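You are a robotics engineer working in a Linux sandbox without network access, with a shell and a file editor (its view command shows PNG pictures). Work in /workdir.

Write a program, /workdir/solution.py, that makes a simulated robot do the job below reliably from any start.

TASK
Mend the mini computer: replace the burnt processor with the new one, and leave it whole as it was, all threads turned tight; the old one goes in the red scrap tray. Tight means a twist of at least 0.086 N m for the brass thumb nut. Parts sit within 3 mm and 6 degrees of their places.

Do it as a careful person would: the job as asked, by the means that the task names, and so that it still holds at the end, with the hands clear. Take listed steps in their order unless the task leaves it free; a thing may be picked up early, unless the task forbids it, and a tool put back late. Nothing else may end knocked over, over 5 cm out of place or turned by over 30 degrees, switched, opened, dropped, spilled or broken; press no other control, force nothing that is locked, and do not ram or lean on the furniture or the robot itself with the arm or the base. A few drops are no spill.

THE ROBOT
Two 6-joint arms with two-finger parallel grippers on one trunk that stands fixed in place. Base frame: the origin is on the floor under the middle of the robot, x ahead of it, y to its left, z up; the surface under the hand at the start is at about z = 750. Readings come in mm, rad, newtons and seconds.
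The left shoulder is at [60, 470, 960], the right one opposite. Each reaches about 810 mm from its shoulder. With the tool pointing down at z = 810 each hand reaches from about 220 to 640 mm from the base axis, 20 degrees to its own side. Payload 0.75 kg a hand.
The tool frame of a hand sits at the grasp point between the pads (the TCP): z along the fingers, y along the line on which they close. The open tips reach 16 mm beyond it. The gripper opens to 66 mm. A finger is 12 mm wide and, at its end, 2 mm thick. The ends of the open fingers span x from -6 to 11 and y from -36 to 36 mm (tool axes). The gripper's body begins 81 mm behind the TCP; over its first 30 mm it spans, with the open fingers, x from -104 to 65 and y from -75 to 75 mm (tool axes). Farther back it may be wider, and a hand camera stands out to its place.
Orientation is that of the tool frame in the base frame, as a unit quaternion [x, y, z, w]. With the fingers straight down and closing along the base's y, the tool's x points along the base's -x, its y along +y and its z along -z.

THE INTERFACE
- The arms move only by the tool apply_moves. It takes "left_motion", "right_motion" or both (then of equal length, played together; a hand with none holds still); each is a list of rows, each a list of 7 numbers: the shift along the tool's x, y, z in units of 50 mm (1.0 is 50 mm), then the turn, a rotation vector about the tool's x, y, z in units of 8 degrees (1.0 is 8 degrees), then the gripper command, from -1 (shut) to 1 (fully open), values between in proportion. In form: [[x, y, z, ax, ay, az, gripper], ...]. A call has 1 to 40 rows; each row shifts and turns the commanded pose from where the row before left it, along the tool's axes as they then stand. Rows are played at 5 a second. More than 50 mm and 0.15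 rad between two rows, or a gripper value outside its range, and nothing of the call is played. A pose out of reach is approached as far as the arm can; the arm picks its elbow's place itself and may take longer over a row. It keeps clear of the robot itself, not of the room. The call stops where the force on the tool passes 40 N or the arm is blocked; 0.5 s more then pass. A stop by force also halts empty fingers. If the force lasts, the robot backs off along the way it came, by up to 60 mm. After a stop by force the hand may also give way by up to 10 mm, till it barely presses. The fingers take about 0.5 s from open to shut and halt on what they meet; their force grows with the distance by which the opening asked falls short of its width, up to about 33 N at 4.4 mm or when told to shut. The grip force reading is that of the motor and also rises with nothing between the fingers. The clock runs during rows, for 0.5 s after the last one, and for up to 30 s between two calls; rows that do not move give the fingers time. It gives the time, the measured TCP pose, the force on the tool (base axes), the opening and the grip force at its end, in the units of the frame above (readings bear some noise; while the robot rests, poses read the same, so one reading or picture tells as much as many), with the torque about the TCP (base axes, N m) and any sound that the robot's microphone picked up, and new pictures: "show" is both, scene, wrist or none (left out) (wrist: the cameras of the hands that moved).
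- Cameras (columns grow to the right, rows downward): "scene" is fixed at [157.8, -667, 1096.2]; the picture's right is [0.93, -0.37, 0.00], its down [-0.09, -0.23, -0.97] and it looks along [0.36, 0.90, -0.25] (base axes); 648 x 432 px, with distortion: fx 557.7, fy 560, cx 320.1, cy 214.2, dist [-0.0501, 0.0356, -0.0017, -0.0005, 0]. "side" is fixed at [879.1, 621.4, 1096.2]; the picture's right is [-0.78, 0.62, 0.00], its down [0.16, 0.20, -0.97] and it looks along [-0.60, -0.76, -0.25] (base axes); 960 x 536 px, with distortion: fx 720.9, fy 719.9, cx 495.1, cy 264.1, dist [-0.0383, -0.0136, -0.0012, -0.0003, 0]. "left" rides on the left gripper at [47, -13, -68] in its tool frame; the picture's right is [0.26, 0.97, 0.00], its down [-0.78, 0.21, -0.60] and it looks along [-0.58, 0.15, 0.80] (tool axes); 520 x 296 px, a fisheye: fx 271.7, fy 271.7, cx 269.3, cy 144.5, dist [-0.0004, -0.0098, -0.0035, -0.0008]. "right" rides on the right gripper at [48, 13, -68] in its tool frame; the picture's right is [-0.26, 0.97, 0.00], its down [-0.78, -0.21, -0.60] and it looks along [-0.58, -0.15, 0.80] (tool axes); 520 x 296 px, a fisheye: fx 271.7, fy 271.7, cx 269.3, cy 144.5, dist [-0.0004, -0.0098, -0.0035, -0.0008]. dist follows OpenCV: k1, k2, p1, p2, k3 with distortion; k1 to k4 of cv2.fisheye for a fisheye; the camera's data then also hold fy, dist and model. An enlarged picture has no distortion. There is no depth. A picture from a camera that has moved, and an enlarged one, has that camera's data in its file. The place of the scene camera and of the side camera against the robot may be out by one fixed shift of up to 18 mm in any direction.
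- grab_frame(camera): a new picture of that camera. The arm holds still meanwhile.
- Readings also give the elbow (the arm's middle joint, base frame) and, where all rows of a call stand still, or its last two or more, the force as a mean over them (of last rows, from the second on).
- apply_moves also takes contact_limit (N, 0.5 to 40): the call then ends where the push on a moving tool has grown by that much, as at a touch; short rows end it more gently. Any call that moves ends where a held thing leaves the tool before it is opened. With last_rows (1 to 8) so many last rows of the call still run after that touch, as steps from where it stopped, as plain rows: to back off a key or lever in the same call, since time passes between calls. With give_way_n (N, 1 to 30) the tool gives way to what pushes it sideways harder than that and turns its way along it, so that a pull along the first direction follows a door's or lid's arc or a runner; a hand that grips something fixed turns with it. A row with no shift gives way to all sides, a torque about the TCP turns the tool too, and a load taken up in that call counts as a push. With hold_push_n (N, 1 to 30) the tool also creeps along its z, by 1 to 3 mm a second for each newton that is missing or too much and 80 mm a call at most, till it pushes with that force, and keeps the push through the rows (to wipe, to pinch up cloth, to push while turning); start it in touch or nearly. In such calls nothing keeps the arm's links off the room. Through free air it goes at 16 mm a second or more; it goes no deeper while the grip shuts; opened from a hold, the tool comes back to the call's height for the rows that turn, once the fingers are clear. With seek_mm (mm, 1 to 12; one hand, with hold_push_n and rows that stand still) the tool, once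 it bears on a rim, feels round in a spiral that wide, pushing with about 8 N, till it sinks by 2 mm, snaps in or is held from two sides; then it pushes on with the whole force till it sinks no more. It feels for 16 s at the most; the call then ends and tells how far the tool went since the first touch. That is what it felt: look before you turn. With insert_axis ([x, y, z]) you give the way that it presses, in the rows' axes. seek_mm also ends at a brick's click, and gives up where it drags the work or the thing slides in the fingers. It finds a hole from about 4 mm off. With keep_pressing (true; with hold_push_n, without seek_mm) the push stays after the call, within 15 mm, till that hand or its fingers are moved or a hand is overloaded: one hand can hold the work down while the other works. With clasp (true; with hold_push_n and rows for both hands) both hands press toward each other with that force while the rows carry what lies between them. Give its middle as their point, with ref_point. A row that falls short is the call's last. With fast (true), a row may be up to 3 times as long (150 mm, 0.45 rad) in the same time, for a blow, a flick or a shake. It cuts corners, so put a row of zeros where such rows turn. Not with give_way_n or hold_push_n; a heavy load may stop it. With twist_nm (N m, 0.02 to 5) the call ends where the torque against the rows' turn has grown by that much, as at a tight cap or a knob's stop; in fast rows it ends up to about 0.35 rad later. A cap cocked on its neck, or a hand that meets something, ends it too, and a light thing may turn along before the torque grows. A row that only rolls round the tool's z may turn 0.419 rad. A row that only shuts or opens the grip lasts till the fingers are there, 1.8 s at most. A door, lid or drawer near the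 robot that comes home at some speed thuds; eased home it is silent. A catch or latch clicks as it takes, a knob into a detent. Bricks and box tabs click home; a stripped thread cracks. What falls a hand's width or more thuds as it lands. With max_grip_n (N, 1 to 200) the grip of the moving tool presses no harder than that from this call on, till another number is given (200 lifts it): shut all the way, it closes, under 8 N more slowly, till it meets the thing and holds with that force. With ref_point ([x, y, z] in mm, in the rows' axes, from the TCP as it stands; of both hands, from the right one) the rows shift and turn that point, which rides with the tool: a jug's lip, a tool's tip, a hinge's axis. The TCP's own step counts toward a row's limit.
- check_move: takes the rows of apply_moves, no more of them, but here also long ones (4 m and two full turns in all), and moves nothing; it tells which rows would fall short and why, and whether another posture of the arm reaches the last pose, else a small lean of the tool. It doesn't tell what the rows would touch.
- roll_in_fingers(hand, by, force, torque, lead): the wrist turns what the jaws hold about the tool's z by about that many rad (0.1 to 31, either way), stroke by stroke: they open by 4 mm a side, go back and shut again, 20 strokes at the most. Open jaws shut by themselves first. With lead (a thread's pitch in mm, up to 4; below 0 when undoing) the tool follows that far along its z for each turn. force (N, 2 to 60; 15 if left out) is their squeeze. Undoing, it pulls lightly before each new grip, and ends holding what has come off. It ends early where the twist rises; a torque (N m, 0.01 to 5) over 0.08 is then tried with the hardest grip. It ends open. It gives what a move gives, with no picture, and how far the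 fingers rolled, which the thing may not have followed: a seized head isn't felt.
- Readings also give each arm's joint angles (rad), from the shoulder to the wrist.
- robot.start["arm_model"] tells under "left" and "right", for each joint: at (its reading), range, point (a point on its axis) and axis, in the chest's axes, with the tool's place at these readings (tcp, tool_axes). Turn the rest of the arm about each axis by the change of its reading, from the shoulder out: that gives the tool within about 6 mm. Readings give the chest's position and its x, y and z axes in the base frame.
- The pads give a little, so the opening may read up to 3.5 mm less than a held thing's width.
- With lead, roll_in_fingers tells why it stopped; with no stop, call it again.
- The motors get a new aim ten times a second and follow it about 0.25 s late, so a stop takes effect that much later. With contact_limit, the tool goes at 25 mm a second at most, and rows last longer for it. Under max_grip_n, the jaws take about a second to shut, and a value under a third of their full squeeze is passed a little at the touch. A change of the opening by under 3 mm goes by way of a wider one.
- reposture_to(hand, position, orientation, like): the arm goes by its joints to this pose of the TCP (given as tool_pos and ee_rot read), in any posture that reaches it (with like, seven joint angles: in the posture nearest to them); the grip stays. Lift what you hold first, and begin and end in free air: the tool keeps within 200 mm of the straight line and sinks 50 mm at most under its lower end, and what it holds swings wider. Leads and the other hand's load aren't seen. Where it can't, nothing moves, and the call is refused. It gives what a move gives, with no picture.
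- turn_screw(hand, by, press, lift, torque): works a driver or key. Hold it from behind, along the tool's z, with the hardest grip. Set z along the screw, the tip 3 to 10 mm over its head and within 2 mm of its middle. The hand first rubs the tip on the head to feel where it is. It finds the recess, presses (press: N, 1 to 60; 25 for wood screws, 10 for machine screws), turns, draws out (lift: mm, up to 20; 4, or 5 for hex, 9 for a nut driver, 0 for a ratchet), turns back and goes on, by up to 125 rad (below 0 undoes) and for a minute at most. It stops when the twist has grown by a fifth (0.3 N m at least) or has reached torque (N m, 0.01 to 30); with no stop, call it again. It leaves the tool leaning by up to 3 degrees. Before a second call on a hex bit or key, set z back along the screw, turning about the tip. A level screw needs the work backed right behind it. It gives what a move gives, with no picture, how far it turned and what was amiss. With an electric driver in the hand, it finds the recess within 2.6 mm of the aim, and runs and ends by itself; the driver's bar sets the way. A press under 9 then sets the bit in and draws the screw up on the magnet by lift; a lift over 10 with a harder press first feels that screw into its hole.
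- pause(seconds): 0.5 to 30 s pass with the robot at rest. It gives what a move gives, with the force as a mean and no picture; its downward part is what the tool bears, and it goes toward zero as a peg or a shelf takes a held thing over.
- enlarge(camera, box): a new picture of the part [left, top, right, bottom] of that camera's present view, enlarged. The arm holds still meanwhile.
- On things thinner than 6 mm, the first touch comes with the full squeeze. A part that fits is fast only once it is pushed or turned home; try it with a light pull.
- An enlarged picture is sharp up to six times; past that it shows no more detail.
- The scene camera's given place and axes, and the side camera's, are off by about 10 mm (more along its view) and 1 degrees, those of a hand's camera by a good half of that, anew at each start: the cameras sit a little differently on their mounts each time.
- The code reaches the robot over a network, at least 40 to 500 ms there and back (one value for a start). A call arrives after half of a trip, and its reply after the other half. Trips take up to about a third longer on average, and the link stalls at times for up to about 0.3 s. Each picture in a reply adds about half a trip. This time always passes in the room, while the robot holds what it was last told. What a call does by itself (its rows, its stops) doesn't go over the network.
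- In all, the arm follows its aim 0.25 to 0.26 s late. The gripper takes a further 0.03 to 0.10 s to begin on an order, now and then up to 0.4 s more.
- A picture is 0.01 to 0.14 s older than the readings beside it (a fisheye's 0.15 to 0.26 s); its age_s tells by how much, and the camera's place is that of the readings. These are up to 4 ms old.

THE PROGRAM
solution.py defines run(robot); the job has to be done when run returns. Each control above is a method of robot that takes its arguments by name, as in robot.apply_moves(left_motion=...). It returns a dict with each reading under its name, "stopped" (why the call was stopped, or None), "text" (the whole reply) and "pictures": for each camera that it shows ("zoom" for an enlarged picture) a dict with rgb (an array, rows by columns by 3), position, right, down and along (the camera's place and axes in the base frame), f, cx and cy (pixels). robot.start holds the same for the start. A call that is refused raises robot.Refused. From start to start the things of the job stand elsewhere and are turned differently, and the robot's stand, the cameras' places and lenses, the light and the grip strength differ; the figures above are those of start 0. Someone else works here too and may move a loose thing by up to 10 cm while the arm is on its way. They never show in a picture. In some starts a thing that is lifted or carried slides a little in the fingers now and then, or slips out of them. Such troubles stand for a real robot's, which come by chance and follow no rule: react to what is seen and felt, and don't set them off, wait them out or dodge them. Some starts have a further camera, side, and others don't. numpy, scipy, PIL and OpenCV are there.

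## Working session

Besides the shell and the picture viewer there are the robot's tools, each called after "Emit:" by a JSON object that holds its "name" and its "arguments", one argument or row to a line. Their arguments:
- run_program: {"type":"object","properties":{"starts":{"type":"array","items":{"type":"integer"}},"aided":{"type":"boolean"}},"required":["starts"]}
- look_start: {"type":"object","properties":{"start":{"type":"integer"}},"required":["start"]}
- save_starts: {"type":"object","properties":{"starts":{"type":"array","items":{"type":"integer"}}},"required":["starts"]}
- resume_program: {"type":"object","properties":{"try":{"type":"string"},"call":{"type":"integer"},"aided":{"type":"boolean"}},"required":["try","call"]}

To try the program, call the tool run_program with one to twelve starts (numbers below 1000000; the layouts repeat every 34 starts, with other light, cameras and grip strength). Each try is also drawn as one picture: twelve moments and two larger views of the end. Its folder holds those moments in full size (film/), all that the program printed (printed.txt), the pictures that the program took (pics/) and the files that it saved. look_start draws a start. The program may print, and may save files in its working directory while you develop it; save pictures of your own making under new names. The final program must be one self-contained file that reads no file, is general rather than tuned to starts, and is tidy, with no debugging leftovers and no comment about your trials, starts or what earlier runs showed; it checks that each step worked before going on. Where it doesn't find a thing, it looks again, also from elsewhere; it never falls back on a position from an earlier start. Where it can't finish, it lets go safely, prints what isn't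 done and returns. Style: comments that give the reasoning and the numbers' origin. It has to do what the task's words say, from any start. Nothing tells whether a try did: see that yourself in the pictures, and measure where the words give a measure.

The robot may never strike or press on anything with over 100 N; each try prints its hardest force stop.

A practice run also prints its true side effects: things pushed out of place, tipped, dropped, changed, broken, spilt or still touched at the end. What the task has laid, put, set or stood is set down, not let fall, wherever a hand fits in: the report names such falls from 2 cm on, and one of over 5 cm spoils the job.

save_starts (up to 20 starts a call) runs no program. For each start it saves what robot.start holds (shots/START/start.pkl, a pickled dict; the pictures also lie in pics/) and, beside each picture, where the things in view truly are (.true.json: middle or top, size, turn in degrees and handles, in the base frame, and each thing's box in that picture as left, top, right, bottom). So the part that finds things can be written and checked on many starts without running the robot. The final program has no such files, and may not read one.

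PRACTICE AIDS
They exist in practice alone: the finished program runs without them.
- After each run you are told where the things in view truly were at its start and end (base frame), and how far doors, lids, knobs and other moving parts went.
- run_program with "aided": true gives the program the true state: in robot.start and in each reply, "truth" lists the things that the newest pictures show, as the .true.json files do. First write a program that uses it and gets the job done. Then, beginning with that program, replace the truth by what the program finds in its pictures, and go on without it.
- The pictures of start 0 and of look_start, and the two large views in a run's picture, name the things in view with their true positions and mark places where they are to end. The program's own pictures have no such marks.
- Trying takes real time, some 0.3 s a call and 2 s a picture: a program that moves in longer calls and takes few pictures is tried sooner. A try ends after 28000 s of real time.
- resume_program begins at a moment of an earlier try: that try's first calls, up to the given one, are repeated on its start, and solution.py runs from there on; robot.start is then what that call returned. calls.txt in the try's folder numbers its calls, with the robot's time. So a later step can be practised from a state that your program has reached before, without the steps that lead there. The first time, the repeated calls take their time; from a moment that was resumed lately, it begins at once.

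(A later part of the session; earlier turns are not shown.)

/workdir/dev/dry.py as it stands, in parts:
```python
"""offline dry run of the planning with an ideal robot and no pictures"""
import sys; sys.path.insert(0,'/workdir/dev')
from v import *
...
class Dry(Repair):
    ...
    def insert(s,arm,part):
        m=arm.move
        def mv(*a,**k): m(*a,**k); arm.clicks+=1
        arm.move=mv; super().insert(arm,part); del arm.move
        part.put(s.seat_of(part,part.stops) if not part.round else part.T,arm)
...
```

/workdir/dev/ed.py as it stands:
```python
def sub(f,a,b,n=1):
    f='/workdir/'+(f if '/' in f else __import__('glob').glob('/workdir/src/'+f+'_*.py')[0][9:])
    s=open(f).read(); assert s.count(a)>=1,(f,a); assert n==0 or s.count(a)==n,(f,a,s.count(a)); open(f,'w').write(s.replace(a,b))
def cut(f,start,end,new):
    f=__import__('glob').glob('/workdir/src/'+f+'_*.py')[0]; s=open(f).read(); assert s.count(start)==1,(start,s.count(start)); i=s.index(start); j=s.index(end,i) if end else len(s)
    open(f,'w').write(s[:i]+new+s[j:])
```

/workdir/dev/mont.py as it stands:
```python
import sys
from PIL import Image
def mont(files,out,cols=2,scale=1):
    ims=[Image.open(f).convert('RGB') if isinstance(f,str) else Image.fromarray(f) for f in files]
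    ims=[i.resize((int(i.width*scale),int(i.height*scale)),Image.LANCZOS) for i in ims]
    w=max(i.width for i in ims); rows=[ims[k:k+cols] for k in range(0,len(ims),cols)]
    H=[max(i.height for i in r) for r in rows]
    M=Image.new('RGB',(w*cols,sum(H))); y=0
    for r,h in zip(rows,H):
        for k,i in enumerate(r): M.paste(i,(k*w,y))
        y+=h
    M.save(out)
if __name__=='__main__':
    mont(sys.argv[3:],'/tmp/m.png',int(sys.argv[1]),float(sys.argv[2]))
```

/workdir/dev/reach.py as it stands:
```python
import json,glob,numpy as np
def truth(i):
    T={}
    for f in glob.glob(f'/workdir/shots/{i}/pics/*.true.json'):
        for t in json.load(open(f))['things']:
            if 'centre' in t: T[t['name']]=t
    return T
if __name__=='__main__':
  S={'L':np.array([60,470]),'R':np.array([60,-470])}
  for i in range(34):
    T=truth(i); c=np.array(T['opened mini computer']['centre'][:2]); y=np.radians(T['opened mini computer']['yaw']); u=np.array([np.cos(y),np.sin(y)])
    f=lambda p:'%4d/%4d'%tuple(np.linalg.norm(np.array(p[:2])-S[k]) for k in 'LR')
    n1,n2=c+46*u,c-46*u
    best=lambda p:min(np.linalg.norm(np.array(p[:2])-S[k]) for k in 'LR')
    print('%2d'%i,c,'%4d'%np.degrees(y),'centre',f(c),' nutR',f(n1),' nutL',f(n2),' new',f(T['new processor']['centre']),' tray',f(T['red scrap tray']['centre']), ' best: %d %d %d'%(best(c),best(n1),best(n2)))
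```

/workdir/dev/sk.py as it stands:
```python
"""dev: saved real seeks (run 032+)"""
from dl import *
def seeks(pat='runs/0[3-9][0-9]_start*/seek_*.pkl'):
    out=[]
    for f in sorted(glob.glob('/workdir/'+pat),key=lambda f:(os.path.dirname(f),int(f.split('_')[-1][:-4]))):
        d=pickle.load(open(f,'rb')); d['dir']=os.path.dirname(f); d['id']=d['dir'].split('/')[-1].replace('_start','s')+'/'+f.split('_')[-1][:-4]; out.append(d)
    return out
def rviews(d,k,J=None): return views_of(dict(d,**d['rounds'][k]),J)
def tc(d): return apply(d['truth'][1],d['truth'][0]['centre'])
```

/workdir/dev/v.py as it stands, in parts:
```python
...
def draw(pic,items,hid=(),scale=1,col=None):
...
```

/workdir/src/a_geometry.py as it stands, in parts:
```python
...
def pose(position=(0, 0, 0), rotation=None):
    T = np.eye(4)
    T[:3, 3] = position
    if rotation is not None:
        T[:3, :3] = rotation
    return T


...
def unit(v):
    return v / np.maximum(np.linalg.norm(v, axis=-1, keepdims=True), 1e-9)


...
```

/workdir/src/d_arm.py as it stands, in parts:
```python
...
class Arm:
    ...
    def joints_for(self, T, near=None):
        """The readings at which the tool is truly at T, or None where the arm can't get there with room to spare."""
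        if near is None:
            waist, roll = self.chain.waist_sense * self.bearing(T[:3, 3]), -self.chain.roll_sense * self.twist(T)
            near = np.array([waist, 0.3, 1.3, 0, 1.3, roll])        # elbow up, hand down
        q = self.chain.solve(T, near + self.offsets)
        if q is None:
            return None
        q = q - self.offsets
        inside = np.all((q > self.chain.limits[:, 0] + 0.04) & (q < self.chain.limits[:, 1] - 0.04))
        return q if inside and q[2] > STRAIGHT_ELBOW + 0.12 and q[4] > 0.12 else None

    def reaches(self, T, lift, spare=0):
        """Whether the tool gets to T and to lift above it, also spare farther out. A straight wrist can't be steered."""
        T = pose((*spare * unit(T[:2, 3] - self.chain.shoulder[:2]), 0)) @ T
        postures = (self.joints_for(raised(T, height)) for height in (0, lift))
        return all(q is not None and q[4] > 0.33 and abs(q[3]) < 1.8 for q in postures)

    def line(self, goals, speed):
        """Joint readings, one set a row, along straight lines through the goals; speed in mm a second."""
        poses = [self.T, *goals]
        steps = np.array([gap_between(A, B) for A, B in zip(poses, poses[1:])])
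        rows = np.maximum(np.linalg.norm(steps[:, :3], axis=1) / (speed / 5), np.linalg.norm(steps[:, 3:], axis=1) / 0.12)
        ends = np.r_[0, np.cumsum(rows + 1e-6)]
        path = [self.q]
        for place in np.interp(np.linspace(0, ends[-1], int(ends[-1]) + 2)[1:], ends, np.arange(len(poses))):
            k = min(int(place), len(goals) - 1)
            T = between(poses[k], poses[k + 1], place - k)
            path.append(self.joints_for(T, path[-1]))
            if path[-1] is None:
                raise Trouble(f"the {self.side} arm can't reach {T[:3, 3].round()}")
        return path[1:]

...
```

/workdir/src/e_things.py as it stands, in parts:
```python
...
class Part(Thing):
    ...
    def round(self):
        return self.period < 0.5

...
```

```bash
cd /workdir; export OMP_NUM_THREADS=1 OPENBLAS_NUM_THREADS=1; python - <<'E'
import sys; sys.path.insert(0,'/workdir/dev')
from ed import *
sub('d','q[4] > 0.12 else','q[4] > 0.08 else')
cut('d','''        """Whether the tool gets to T and to lift''','''    def line(self, goals''','''        """Whether the tool gets to T and to lift above it, give or take spare. A straight wrist can't be steered."""
        outward = np.r_[spare * unit(T[:2, 3] - self.chain.shoulder[:2]), 0]
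        postures = (self.joints_for(pose(shift) @ T) for shift in (outward + (0, 0, lift), outward, -outward)[:3 if spare else 2])
        return all(q is not None and q[4] > 0.22 and abs(q[3]) < 1.8 for q in postures)

''')
E
python /tmp/ag2.py 138/612; (python dev/dry.py 0 $(seq 0 16) > /tmp/dry0.txt 2>&1 &  python dev/dry.py 0 $(seq 17 33) > /tmp/dry1.txt 2>&1; wait); cat /tmp/dry0.txt /tmp/dry1.txt | cut -c1-200
```

```text
Counter({'ok': 1})
032s138/612 new proces at [-60. -93.  10.] tilt 21 reach 446 open 47  lean 16 clear 1.8 -> tilt 0 lean 14 1.1s
0 ok ['slide 79/0', 'studs 549', 'slide 84/0', 'over 613 512'] 12s
1 ok ['slide 94/0', 'studs 550', 'slide 100/0', 'rest back 4', 'over 516 565'] 11s
2 ok ['slide 70/-36', 'studs 558', 'slide 64/35', 'over 530 551'] 11s
3 ok ['studs 569'] 3s
4 ok ['studs 521', 'over 522 543'] 11s
5 ok ['studs 510', 'over 561 554'] 10s
6 ok ['studs 561', 'over 576 514'] 10s
7 ok ['slide 42/0', 'studs 551', 'slide 47/0', 'over 628 516'] 11s
8 ok ['slide 154/-23', 'studs 549', 'slide 159/24', 'rest back 3', 'over 524 610'] 11s
9 ok ['studs 476', 'over 565 501'] 9s
10 ok ['studs 571', 'over 616 622'] 10s
11 ok ['slide 38/-11', 'studs 560', 'slide 52/12', 'over 665 474'] 11s
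12 ok ['slide 47/-23', 'studs 551', 'slide 52/24', 'over 568 505'] 10s
13 ok ['studs 521', 'over 566 472'] 8s
14 ok ['slide 94/17', 'studs 553', 'slide 88/-18', 'over 516 565'] 10s
15 ok ['slide 167/0', 'studs 551', 'slide 172/0', 'rest back 4', 'over 538 585'] 10s
16 ok ['slide 63/0', 'studs 550', 'slide 63/0', 'over 665 458'] 10s
17 ok ['slide 167/0', 'studs 548', 'slide 170/0', 'rest back 0', 'over 543 563'] 12s
18 ok ['slide 52/0', 'studs 548', 'slide 46/0', 'over 569 563'] 11s
19 ok ['slide 228/0', 'studs 550', 'slide 232/0', 'rest back 6', 'over 567 574'] 11s
20 ok ['studs 547', 'over 578 572'] 10s
21 ok ['studs 553', 'over 573 525'] 11s
22 ok ['slide 28/-35', 'studs 552', 'slide 36/36', 'over 569 563'] 11s
23 ok ['slide 37/0', 'studs 549', 'slide 37/0', 'over 578 572'] 12s
24 ok ['slide 42/0', 'studs 550', 'slide 47/0', 'over 465 573'] 11s
25 ok ['slide 116/0', 'studs 550', 'slide 122/0', 'rest back 3', 'over 497 561'] 12s
26 ok ['studs 479', 'over 562 527'] 9s
27 ok ['studs 534', 'over 561 512'] 8s
28 ok ['slide 55/0', 'studs 551', 'slide 60/0', 'over 526 547'] 9s
29 ok ['studs 527'] 2s
30 ok ['slide 76/-17', 'studs 549', 'slide 76/18', 'over 613 512'] 10s
31 ok ['studs 463'] 2s
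32 ok ['studs 568', 'over 437 603'] 9s
33 ok ['studs 517', 'over 561 497'] 8s
```

```bash
cd /workdir; export OMP_NUM_THREADS=1 OPENBLAS_NUM_THREADS=1; time python /tmp/d.py
```

```text
88 94
032s141/367 a thumb nut LOST
032s142/503 the new processor LOST
032s142/693 a thumb nut LOST
032s144/615 the new processor LOST
032s144/817 the new processor LOST
032s147/661 the heat sink err [-0.  0.  0.] tilt 0 dt 0 n3 (was 3) 21s
real	8m4.442s
user	15m34.682s
sys	0m5.200s
```

```bash
cd /workdir; export OMP_NUM_THREADS=1 OPENBLAS_NUM_THREADS=1; grep -E "SEEK|CANDS" runs/032_start142/log.txt | cut -c1-200 | tail -16; python - <<'E'
import sys; sys.path.insert(0,'/workdir/dev')
from sk import *
from mont import mont
ims=[]
for d in seeks():
    if d['id'] in('032s142/503','032s142/693'):
        print(d['id'],[(r['wide'],r['point'].round()) for r in d['rounds']],tc(d),d['last'][:3,3])
        for k in (0,-1):
            J,part,V=rviews(d,k)
            ims+=[draw(v.picture,[(part.shape,inv(v.camera)@d['T'])]) for v in V]
mont(ims,'/tmp/m.png',6,.42)
E
```

```text
    CANDS [('[-66.9   1.3  16.2]@100', 9, 0.81), ('[-66.9   1.4  16.3]@100', 9, 0.8), ('[-66.8  -1.1  30.1]@69', 166, 0.56), ('[-66.8  -1.1  30.1]@27', 165, 0.55)] 5.0s
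   SEEK nut0 rounds 2 ok true (array([-67.,  -1.,  22.]), 0) err (array([ 0.4, -0.2,  0.1]), 2)
    CANDS [('[45.8  0.2 57.3]@102', 0, 0.92), ('[45.8  0.2 57.3]@102', 0, 0.92), ('[45.9  0.2 57.3]@0', 0, 0.92), ('[46.   0.1 57.3]@114', 1, 0.92)] 4.4s
   SEEK nut1 rounds 2 ok true (array([47.,  1., 63.]), 0) err (array([-0.4,  0.9, -0.1]), 1)
    CANDS [('[ 0.5  0.7 47.7]@0', 1, 0.87), ('[ 0.5  1.1 47.6]@0', 5, 0.87), ('[ 0.5  1.1 47.7]@-0', 5, 0.86), ('[ 0.5  1.1 47.7]@-0', 5, 0.86)] 4.1s
   SEEK clamp bar rounds 2 ok true (array([ 1.,  1., 50.]), 0) err (array([-0.4,  0.3,  0.6]), 1)
    CANDS [('[-33.7  48.4  27.6]@-3', 10, 0.46), ('[ 4.7 34.8 50.1]@-1', 14, 0.45), ('[23.  36.8 52.2]@3', 25, 0.46), ('[-33.7  48.3  27.6]@87', 10, 0.46)] 4.7s
    CANDS [('[27.2 37.5 57.6]@-2', 5, 0.46), ('[-27.2  52.5  27.1]@9', 26, 0.43), ('[12.2 34.  60.7]@-99', 32, 0.44), ('[26.5 36.8 62.3]@134', 94, 0.49)] 6.3s
    CANDS [('[-24.9  52.9  41.1]@10', 45, 0.6), ('[-22.4  54.6  37.2]@8', 51, 0.56), ('[-22.4  54.6  37.2]@8', 51, 0.56), ('[-22.4  54.6  37.1]@98', 51, 0.56)] 4.6s
    CANDS [('[-126.1  -40.4    4.1]@-173', 1, 0.81), ('[-126.1  -40.4    4.1]@-173', 1, 0.81), ('[-126.1  -40.4    4.1]@-83', 1, 0.81), ('[-126.1  -40.4    4.2]@-173', 1, 0.83)] 4.5s
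   SEEK new processor rounds 11 ok true (array([-126.,  -41.,    7.]), 0) err (array([ 0.7, -0.2,  0.1]), 0)
    CANDS [('[-125.4   14.8    3. ]@-95', 8, 0.65), ('[-125.4   14.8    3. ]@-95', 8, 0.65), ('[-125.4   14.8    3. ]@-95', 8, 0.65), ('[-125.4   14.8    3. ]@-95', 8, 0.65)] 5.1s
   SEEK clamp bar rounds 2 ok true (array([-127.,   15.,    5.]), 2) err (array([ 0.2, -0.2,  0.5]), 1)
    CANDS [('[-148.3    1.2    0.3]@103', 5, 0.83), ('[-148.3    1.2    0.3]@103', 5, 0.82), ('[-147.4    2.    14.4]@-53', 173, 0.58), ('[-147.5    2.1   14.3]@70', 174, 0.58)] 5.2s
    CANDS [('[-147.6    1.     0.6]@-11', 5, 0.82), ('[-147.7    1.1    0.6]@-28', 4, 0.82), ('[-147.7    1.2    0.5]@-27', 3, 0.82), ('[-147.8    1.     0.6]@103', 4, 0.82)] 7.1s
   SEEK nut0 rounds 4 ok true (array([-148.,    1.,    6.]), 0) err (array([2. , 0.2, 1.2]), 2)
032s142/503 [(True, array([440., 113., 771.])), (np.False_, array([493., 112., 780.])), (np.False_, array([472.,  77., 803.])), (True, array([440., 113., 771.])), (np.False_, array([469.,  55., 810.])), (np.False_, array([496., 104., 780.])), (True, array([600., 113., 771.])), (np.False_, array([496., 101., 793.])), (np.False_, array([477.,  49., 775.])), (True, array([520., 251., 771.])), (np.False_, array([426., 221., 757.]))] [424.93 221.08 757.61] [440.28 112.85 839.24]
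032s142/693 [(True, array([476., 234., 771.])), (np.False_, array([471., 233., 757.])), (True, array([476., 234., 771.])), (np.False_, array([471., 233., 757.]))] [470.53 233.13 757.16] [475.53 234.34 764.47]
```

View /tmp/m.png

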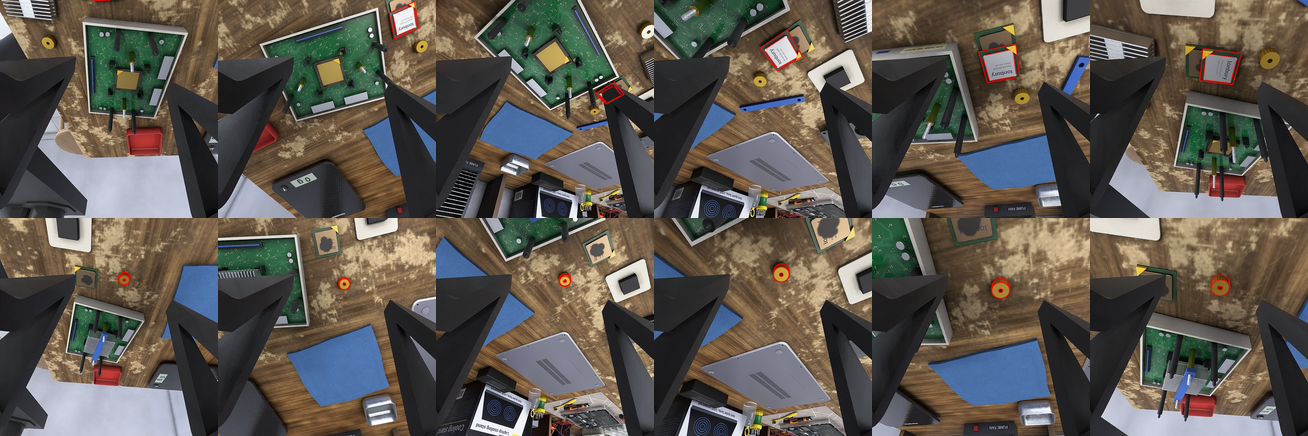

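```bash
cd /workdir; ls; wc -l src/*.py; cat solution.py; cat dev/build.py
```

```text
dev
pics
runs
shots
solution.py
src
start0
   337 src/a_geometry.py
   301 src/b_fit.py
   184 src/c_models.py
   279 src/d_arm.py
   252 src/e_things.py
   323 src/f_looking.py
   183 src/g_planning.py
   296 src/h_handling.py
   251 src/i_job.py
  2406 total
import sys; sys.path.insert(0,'/workdir/dev')
from drops import *
def plan(J):
    o,i=J.take_out,J.put_in
    return [(o,J.bracket,1),(i,J.bracket,1),(o,J.bracket,1),(o,J.nuts[0],1),(o,J.nuts[1],1),(o,J.bar,1),(o,J.sink,1),(J.note_corner,J.old,0),(o,J.old,1),(i,J.new,1),(i,J.sink,1),(i,J.bar,1),(i,J.nuts[0],1),(i,J.nuts[1],1),(i,J.bracket,1)]
def run(robot): campaign(robot,plan,48)
import glob,sys
s=''.join(open(f).read() for f in sorted(glob.glob('/workdir/src/[a-y]_*.py')))
open(sys.argv[1] if len(sys.argv)>1 else '/workdir/solution.py','w').write(s)
```

```bash
cd /workdir; cat /tmp/d.py; cat dev/sk.py; cat dev/x.py
```

```text
# replays the seeks of run 032+ offline
import sys; sys.path.insert(0,'/workdir/dev')
from sk import *
def load2(d):
    fs=sorted(glob.glob(d['dir']+'/job_*.pkl'),key=lambda f:int(f.split('_')[-1][:-4])); J0=pickle.load(open(fs[-1],'rb'))[1]
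    J,part,V=rviews(d,0); J.bench.wood=np.maximum(J0.bench.wood,pickle.load(open(fs[1],'rb'))[1].bench.wood); J.bench.find_edge(); J.left.offsets=J0.left.offsets; J.computer.home=J0.computer.home; J.rest.home=J0.rest.home
    return J,part
def one(d):
    if not d['truth'][0]: return 1,d['id']+' no truth'
    J,part=load2(d); t=time.process_time(); n=[]; wide=[k for k,r in enumerate(d['rounds']) if r['wide']][:3]; cur=[0]
    def sv(arm,p,dist,ang):
        n.append(1)
        if dist==250:
            if not wide: return []
            cur[0]=wide.pop(0); return rviews(d,cur[0])[2]
        ks=[k for k,r in enumerate(d['rounds']) if not r['wide'] and np.linalg.norm(r['point']-p)<30]
        return rviews(d,ks[0] if ks else cur[0])[2]
    J.steady_views=sv; part.put(d['last']); tt=d['truth'][0]
    try: J.seek(J.left,part)
    except Lost as e: return 0,'%s %s LOST'%(d['id'],part.name)
    e=part.middle-tc(d); dt=tilt_of(part.T)/DEG-tt['tilt']; pickle.dump(part.T,open('/tmp/T_%s.pkl'%d['id'].replace('/','_'),'wb'))
    return np.linalg.norm(e)<5.5 and (abs(dt)<12 or part is J.bar and tt['tilt']>100) and len(n)==2,'%s %s err %s tilt %d dt %d n%d (was %d) %.0fs'%(d['id'],part.name,e.round(),tt['tilt'],dt,len(n),len(d['rounds']),time.process_time()-t)
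if __name__=='__main__':
    from multiprocessing import Pool
    cv2.setNumThreads(1); D=[d for d in seeks() if len(sys.argv)<2 or any(a in d['id'] for a in sys.argv[1:])]
    with Pool(2) as P: r=P.map(one,D,1)
    print(sum(g for g,_ in r),len(r))
    for g,s in r:
        if not g or len(sys.argv)>1: print(s)
"""dev: saved real seeks (run 032+)"""
from dl import *
def seeks(pat='runs/0[3-9][0-9]_start*/seek_*.pkl'):
    out=[]
    for f in sorted(glob.glob('/workdir/'+pat),key=lambda f:(os.path.dirname(f),int(f.split('_')[-1][:-4]))):
        d=pickle.load(open(f,'rb')); d['dir']=os.path.dirname(f); d['id']=d['dir'].split('/')[-1].replace('_start','s')+'/'+f.split('_')[-1][:-4]; out.append(d)
    return out
def rviews(d,k,J=None): return views_of(dict(d,**d['rounds'][k]),J)
def tc(d): return apply(d['truth'][1],d['truth'][0]['centre'])
"""dev harness: logging wrappers round the real program"""
from v import *
import v as _v, os, json, time, functools, traceback
LOG=open('log.txt','a') if os.path.basename(os.path.dirname(os.getcwd()))=='runs' else sys.stdout
depth=[0]
def log(*a): print(' '*depth[0]+' '.join(str(x) for x in a),file=LOG,flush=True)
class Rec:
    def __init__(s,robot): s.robot=robot; s.start=robot.start; s.n=0; s.t=0; s.Refused=robot.Refused; s.truth=robot.start.get('truth'); s.pics=0
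    last={}
    def watch(s):
        for t in s.truth:
            if 'centre' not in t or 'yaw' not in t or 'nut' in t['name']: continue
            c=np.array(t['centre']); o=s.last.get(t['name']); s.last[t['name']]=c
            if o is not None and np.linalg.norm(c-o)>25: log('TRUE',t['name'],o,'->',c,t['yaw'],t['tilt'])
    def __getattr__(s,name):
        f=getattr(s.robot,name)
        def call(**k):
            r=f(**k); s.n+=1; s.t=r.get('time_s',s.t); s.pics+=name in('enlarge','grab_frame')
            if r.get('truth'): s.truth=r['truth']; s.watch()
            extra=[l[:200] for l in r['text'].split('\n') if not l.startswith(('time_s','left_','right_','stops so far','chest','left joints','right joints'))]
            if extra and name not in('enlarge','grab_frame'): log('##',s.n,name,{a:b for a,b in k.items() if 'motion' not in a},extra)
            return r
        return call
def tr(robot,*names): return [(t['name'][:9],t['centre'],t['yaw'],t['tilt']) for t in robot.truth or [] if 'yaw' in t and 'centre' in t and any(n in t['name'] for n in names)]
def brief(a):
    if isinstance(a,Thing): return a.name[4:] if a.name[0]=='t' else 'nut%d'%(a.seat[0,3]>0)
    if isinstance(a,Arm): return a.side[0].upper()
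    if isinstance(a,np.ndarray) and a.shape==(4,4): return '%s@%.0f'%(a[:3,3].round(1),(yaw_of(a) if a[2,2]>0 else heading(a))/DEG)
    if isinstance(a,(View,Fit)): return type(a).__name__
    if isinstance(a,float): return '%.2f'%a
    if isinstance(a,(tuple,list)): return '('+','.join(brief(x) for x in a)+')'
    if callable(a): return getattr(a,'__name__','f')
    return str(a)
def six(g): return '%s %s'%(g[:3].round(1),(g[3:]/DEG).round(1))
def wrapm(cls,name,make):
    for c in cls.__mro__:
        if name in c.__dict__: setattr(c,name,functools.wraps(c.__dict__[name])(make(c.__dict__[name]))); return
def traced(f):
    def g(s,*a,**k):
        log('>',s.robot.n,'t%.0f'%s.robot.t,f.__name__,*map(brief,a),*['%s=%s'%(x,brief(y)) for x,y in k.items()]); depth[0]+=1
        try: r=f(s,*a,**k)
        except Trouble as e: log('TROUBLE',e); raise
        finally: depth[0]-=1
        if r is not None: log('<',f.__name__,brief(r))
        return r
    return g
PEND=[None]; SAVE=dict(views=True,pickles=True)
def flush():
    if PEND[0]:
        n,v,items=PEND[0]; PEND[0]=None
        im=draw(v.picture,[(sh,inv(v.camera)@T) for sh,T in items],[(a,inv(v.camera)@b) for a,b,_ in v.hiders])
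        cv2.putText(im,str(n),(3,15),0,.5,(0,255,255)); cv2.imwrite('%03d_v.jpg'%n,im[...,::-1],[cv2.IMWRITE_JPEG_QUALITY,88])
def state_of(J): 
    c=copy.copy(J); c.robot=None; return c
def dump(J,f,extra):
    r=J.robot; J.robot=J.left.robot=J.right.robot=None
    keep=[(a,a.reply,a.lens.maps) for a in(J.left,J.right)]
    for a,_,_ in keep: a.reply={k:x for k,x in a.reply.items() if k not in('pictures','truth','arm_model')}; a.lens.maps={}
    try: pickle.dump((r.n,J,extra),open(f,'wb'))
    finally:
        J.robot=J.left.robot=J.right.robot=r
        for a,x,m in keep: a.reply=x
def viewing(f):
    def g(s,arm,*a,**k):
        flush(); v=f(s,arm,*a,**k); PEND[0]=(s.robot.n,v,[]); s.robot.seen=v
        if SAVE['pickles']:
            p=v.picture; pickle.dump(dict(jpg=cv2.imencode('.png',p.rgb)[1],lens={k:getattr(p,k) for k in('f','centre','model','dist','cast')},camera=v.camera,tool=arm.T,gap=arm.gap,side=arm.side,q=arm.q,
              things=[(t.local,s.things.index(t.carrier) if isinstance(t.carrier,Thing) else t.carrier and t.carrier.side) for t in s.things],truth=s.robot.truth,bench=s.bench.height),open('%03d_v.pkl'%s.robot.n,'wb'))
        return v
    return g
def fitting(f):
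    def g(s,view,thing,T,shift,angle,but=()):
        t=time.process_time(); r=f(s,view,thing,T,shift,angle,but); more=''
        if isinstance(thing.carrier,Arm): more='hand '+six(gap_between(inv(pointing_down((0,0,0))),inv(thing.carrier.T)@r.T))
        if isinstance(thing,Part) and s.computer.known and np.linalg.norm((inv(s.computer.T@thing.seat)@r.T)[:3,3])<40:
            D=inv(s.computer.T@thing.seat)@r.T; more+=' SEAT %s tilt %.1f yaw %.1f'%(D[:3,3].round(1),tilt_of(D)/DEG,0 if thing.round else yaw_of(D)/DEG)
        if thing is s.computer: more='at '+brief(r.T)
        log(s.robot.n,'fit',brief(thing),'%.2f/%d'%(r.score,r.count),'' if r.good else 'BAD',six(gap_between(T,r.T)),more,'%.1fs'%(time.process_time()-t))
        if PEND[0] and PEND[0][1].picture is view.picture: PEND[0][2].append((s.whole(thing,but),r.T))
        return r
    return g
def moving(f):
    def g(a,*goals,**k):
        try: return f(a,*goals,**k)
        finally:
            r=a.reply; e=a.T[:3,3]-goals[-1][:3,3]
            log(a.robot.n,'move',brief(goals[-1]),'err',e.round(1),(turn_of(a.T[:3,:3]@goals[-1][:3,:3].T)/DEG).round(1),'F',r[a.side+'_force'],*(['gap',a.gap] if a.opening==0 else []))
    return g
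def gripping(f):
    def g(a,o):
        z=a.T[:3,3]; f(a,o); log(a.robot.n,'grip',o,'->',a.gap,a.reply[a.side+'_grasp_force'],'moved',(a.T[:3,3]-z).round(1))
    return g
def rolling(f):
    def g(a,*x,**k):
        r=f(a,*x,**k); log(a.robot.n,'roll',*map(brief,x),k,'-> %.3f'%a.rolled,a.reply[a.side+'_torque'],'gap',a.gap); return r
    return g
def calibrating(f):
    def g(s,arm,*a,**k):
        try: return f(s,arm,*a,**k)
        finally: log('offsets',arm.offsets/DEG,brief(s.computer.T))
    return g
def searching(f):
    def g(*a,**k):
        t=time.process_time(); r=f(*a,**k); log('search',[(brief(T),round(x,2)) for T,x in r],'%.1fs'%(time.process_time()-t)); return r
    return g
def locating(f):
    def g(views,shape,*a,**k):
        r=f(views,shape,*a,**k)
        if 'finger' in shape.tags: log('fingers %.2f'%r.score,six(gap_between(np.eye(4),r.T)))
        return r
    return g
def keeping(f):
    def g(s,*a,**k):
        dump(s,'job_%03d.pkl'%s.robot.n,None); return f(s,*a,**k)
    return g
def instrument():
    top=_v.__dict__.get('Repair',Looking)
    wrapm(top,'view',viewing); wrapm(top,'overview',viewing); wrapm(top,'fit',fitting); wrapm(top,'calibrate',calibrating)
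    wrapm(Arm,'move',moving); wrapm(Arm,'grip',gripping); wrapm(Arm,'roll',rolling)
    _v.search=searching(_v.search); _v.locate=locating(_v.locate)
    for n in 'learn_eye calibrate hunt find survey withdraw take set_down let_go insert unscrew screw_down park seek examine any_grip slide scrap recover attempt parking work_place hand_over marked_corner refind homing'.split(): wrapm(top,n,traced)
    wrapm(top,'attempt',keeping); _v.print=lambda *a:log('PRINT',*a)
def job(robot,f):
    robot.n,s,_=pickle.load(open(f,'rb')); s.robot=s.left.robot=s.right.robot=robot
    for a in(s.left,s.right): a.take(robot.start)
    return s
def reload(f,J=None):
    """a saved view, with the beliefs at its time"""
    d=pickle.load(open(f,'rb')); L=d['lens']
    p=Picture(dict(rgb=cv2.imdecode(d['jpg'],1),f=L['f'][0],fy=L['f'][1],cx=L['centre'][0],cy=L['centre'][1],model=L['model'],dist=L['dist'],right=[1,0,0],down=[0,1,0],along=[0,0,1],position=[0,0,0]),L['cast'])
    class Rb: start=pickle.load(open('/workdir/shots/0/start.pkl','rb')); n=0; t=0
    J=J or _v.__dict__.get('Repair',Looking)(Rb); J.bench.height=d['bench']
    class A(Arm):
        def __init__(s): s.side=d['side']
        T=d['tool']
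    hand=A()
    for t,(local,c) in zip(J.things,d['things']): t.local=local; t.carrier=J.things[c] if isinstance(c,int) else c and hand
    return J,View(p,d['camera'],[(fingers(d['gap']),d['tool'],1.0)]),d
def bench_map(J,scale=2):
    b=J.bench; im=np.repeat((b.wood*200).astype(np.uint8)[...,None],3,2); im[b.from_edge(np.stack([b.x,b.y],-1))<0,2]=255
    for t in J.standing(): im[b.under(t,0),:2]=(255,0)
    return cv2.resize(im[::-1,::-1],None,fx=scale,fy=scale,interpolation=cv2.INTER_NEAREST)
def loud(f):
    def g(*a,**k):
        try: return f(*a,**k)
        except Trouble: raise
        except Exception: log(traceback.format_exc()); raise
    g.__name__=f.__name__
    return g
def drive(robot,first=0,last=99,pkl=None,before=None):
    instrument(); robot=Rec(robot); J=job(robot,pkl) if pkl else Repair(robot); t0=time.time(); robot.t=robot.start['time_s']
    Repair.recover=loud(Repair.recover); k=name=None
    try:
        if before: before(J)
        for k,(name,step,*a) in list(enumerate(J.mending()+J.tidying()))[first:last]:
            log('=== step',k,name,'call',robot.n,'t',robot.t)
            if not J.attempt(loud(step),*a): print('FAILED',k,name); break
            if k==0: cv2.imwrite('map.png',bench_map(J)[...,::-1])
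        else:
            if last==99: J.attempt(J.stand_clear,tries=3)
            dump(J,'job_%03d.pkl'%robot.n,None); print('done')
    except Exception: print('step',k,name,traceback.format_exc().split('\n')[-2]); log(traceback.format_exc())
    flush(); print('sim',robot.t,'pics',robot.pics,'real %.0f cpu %.0f'%(time.time()-t0,time.process_time()),'MB',__import__('resource').getrusage(0).ru_maxrss//1024)
    return J
```

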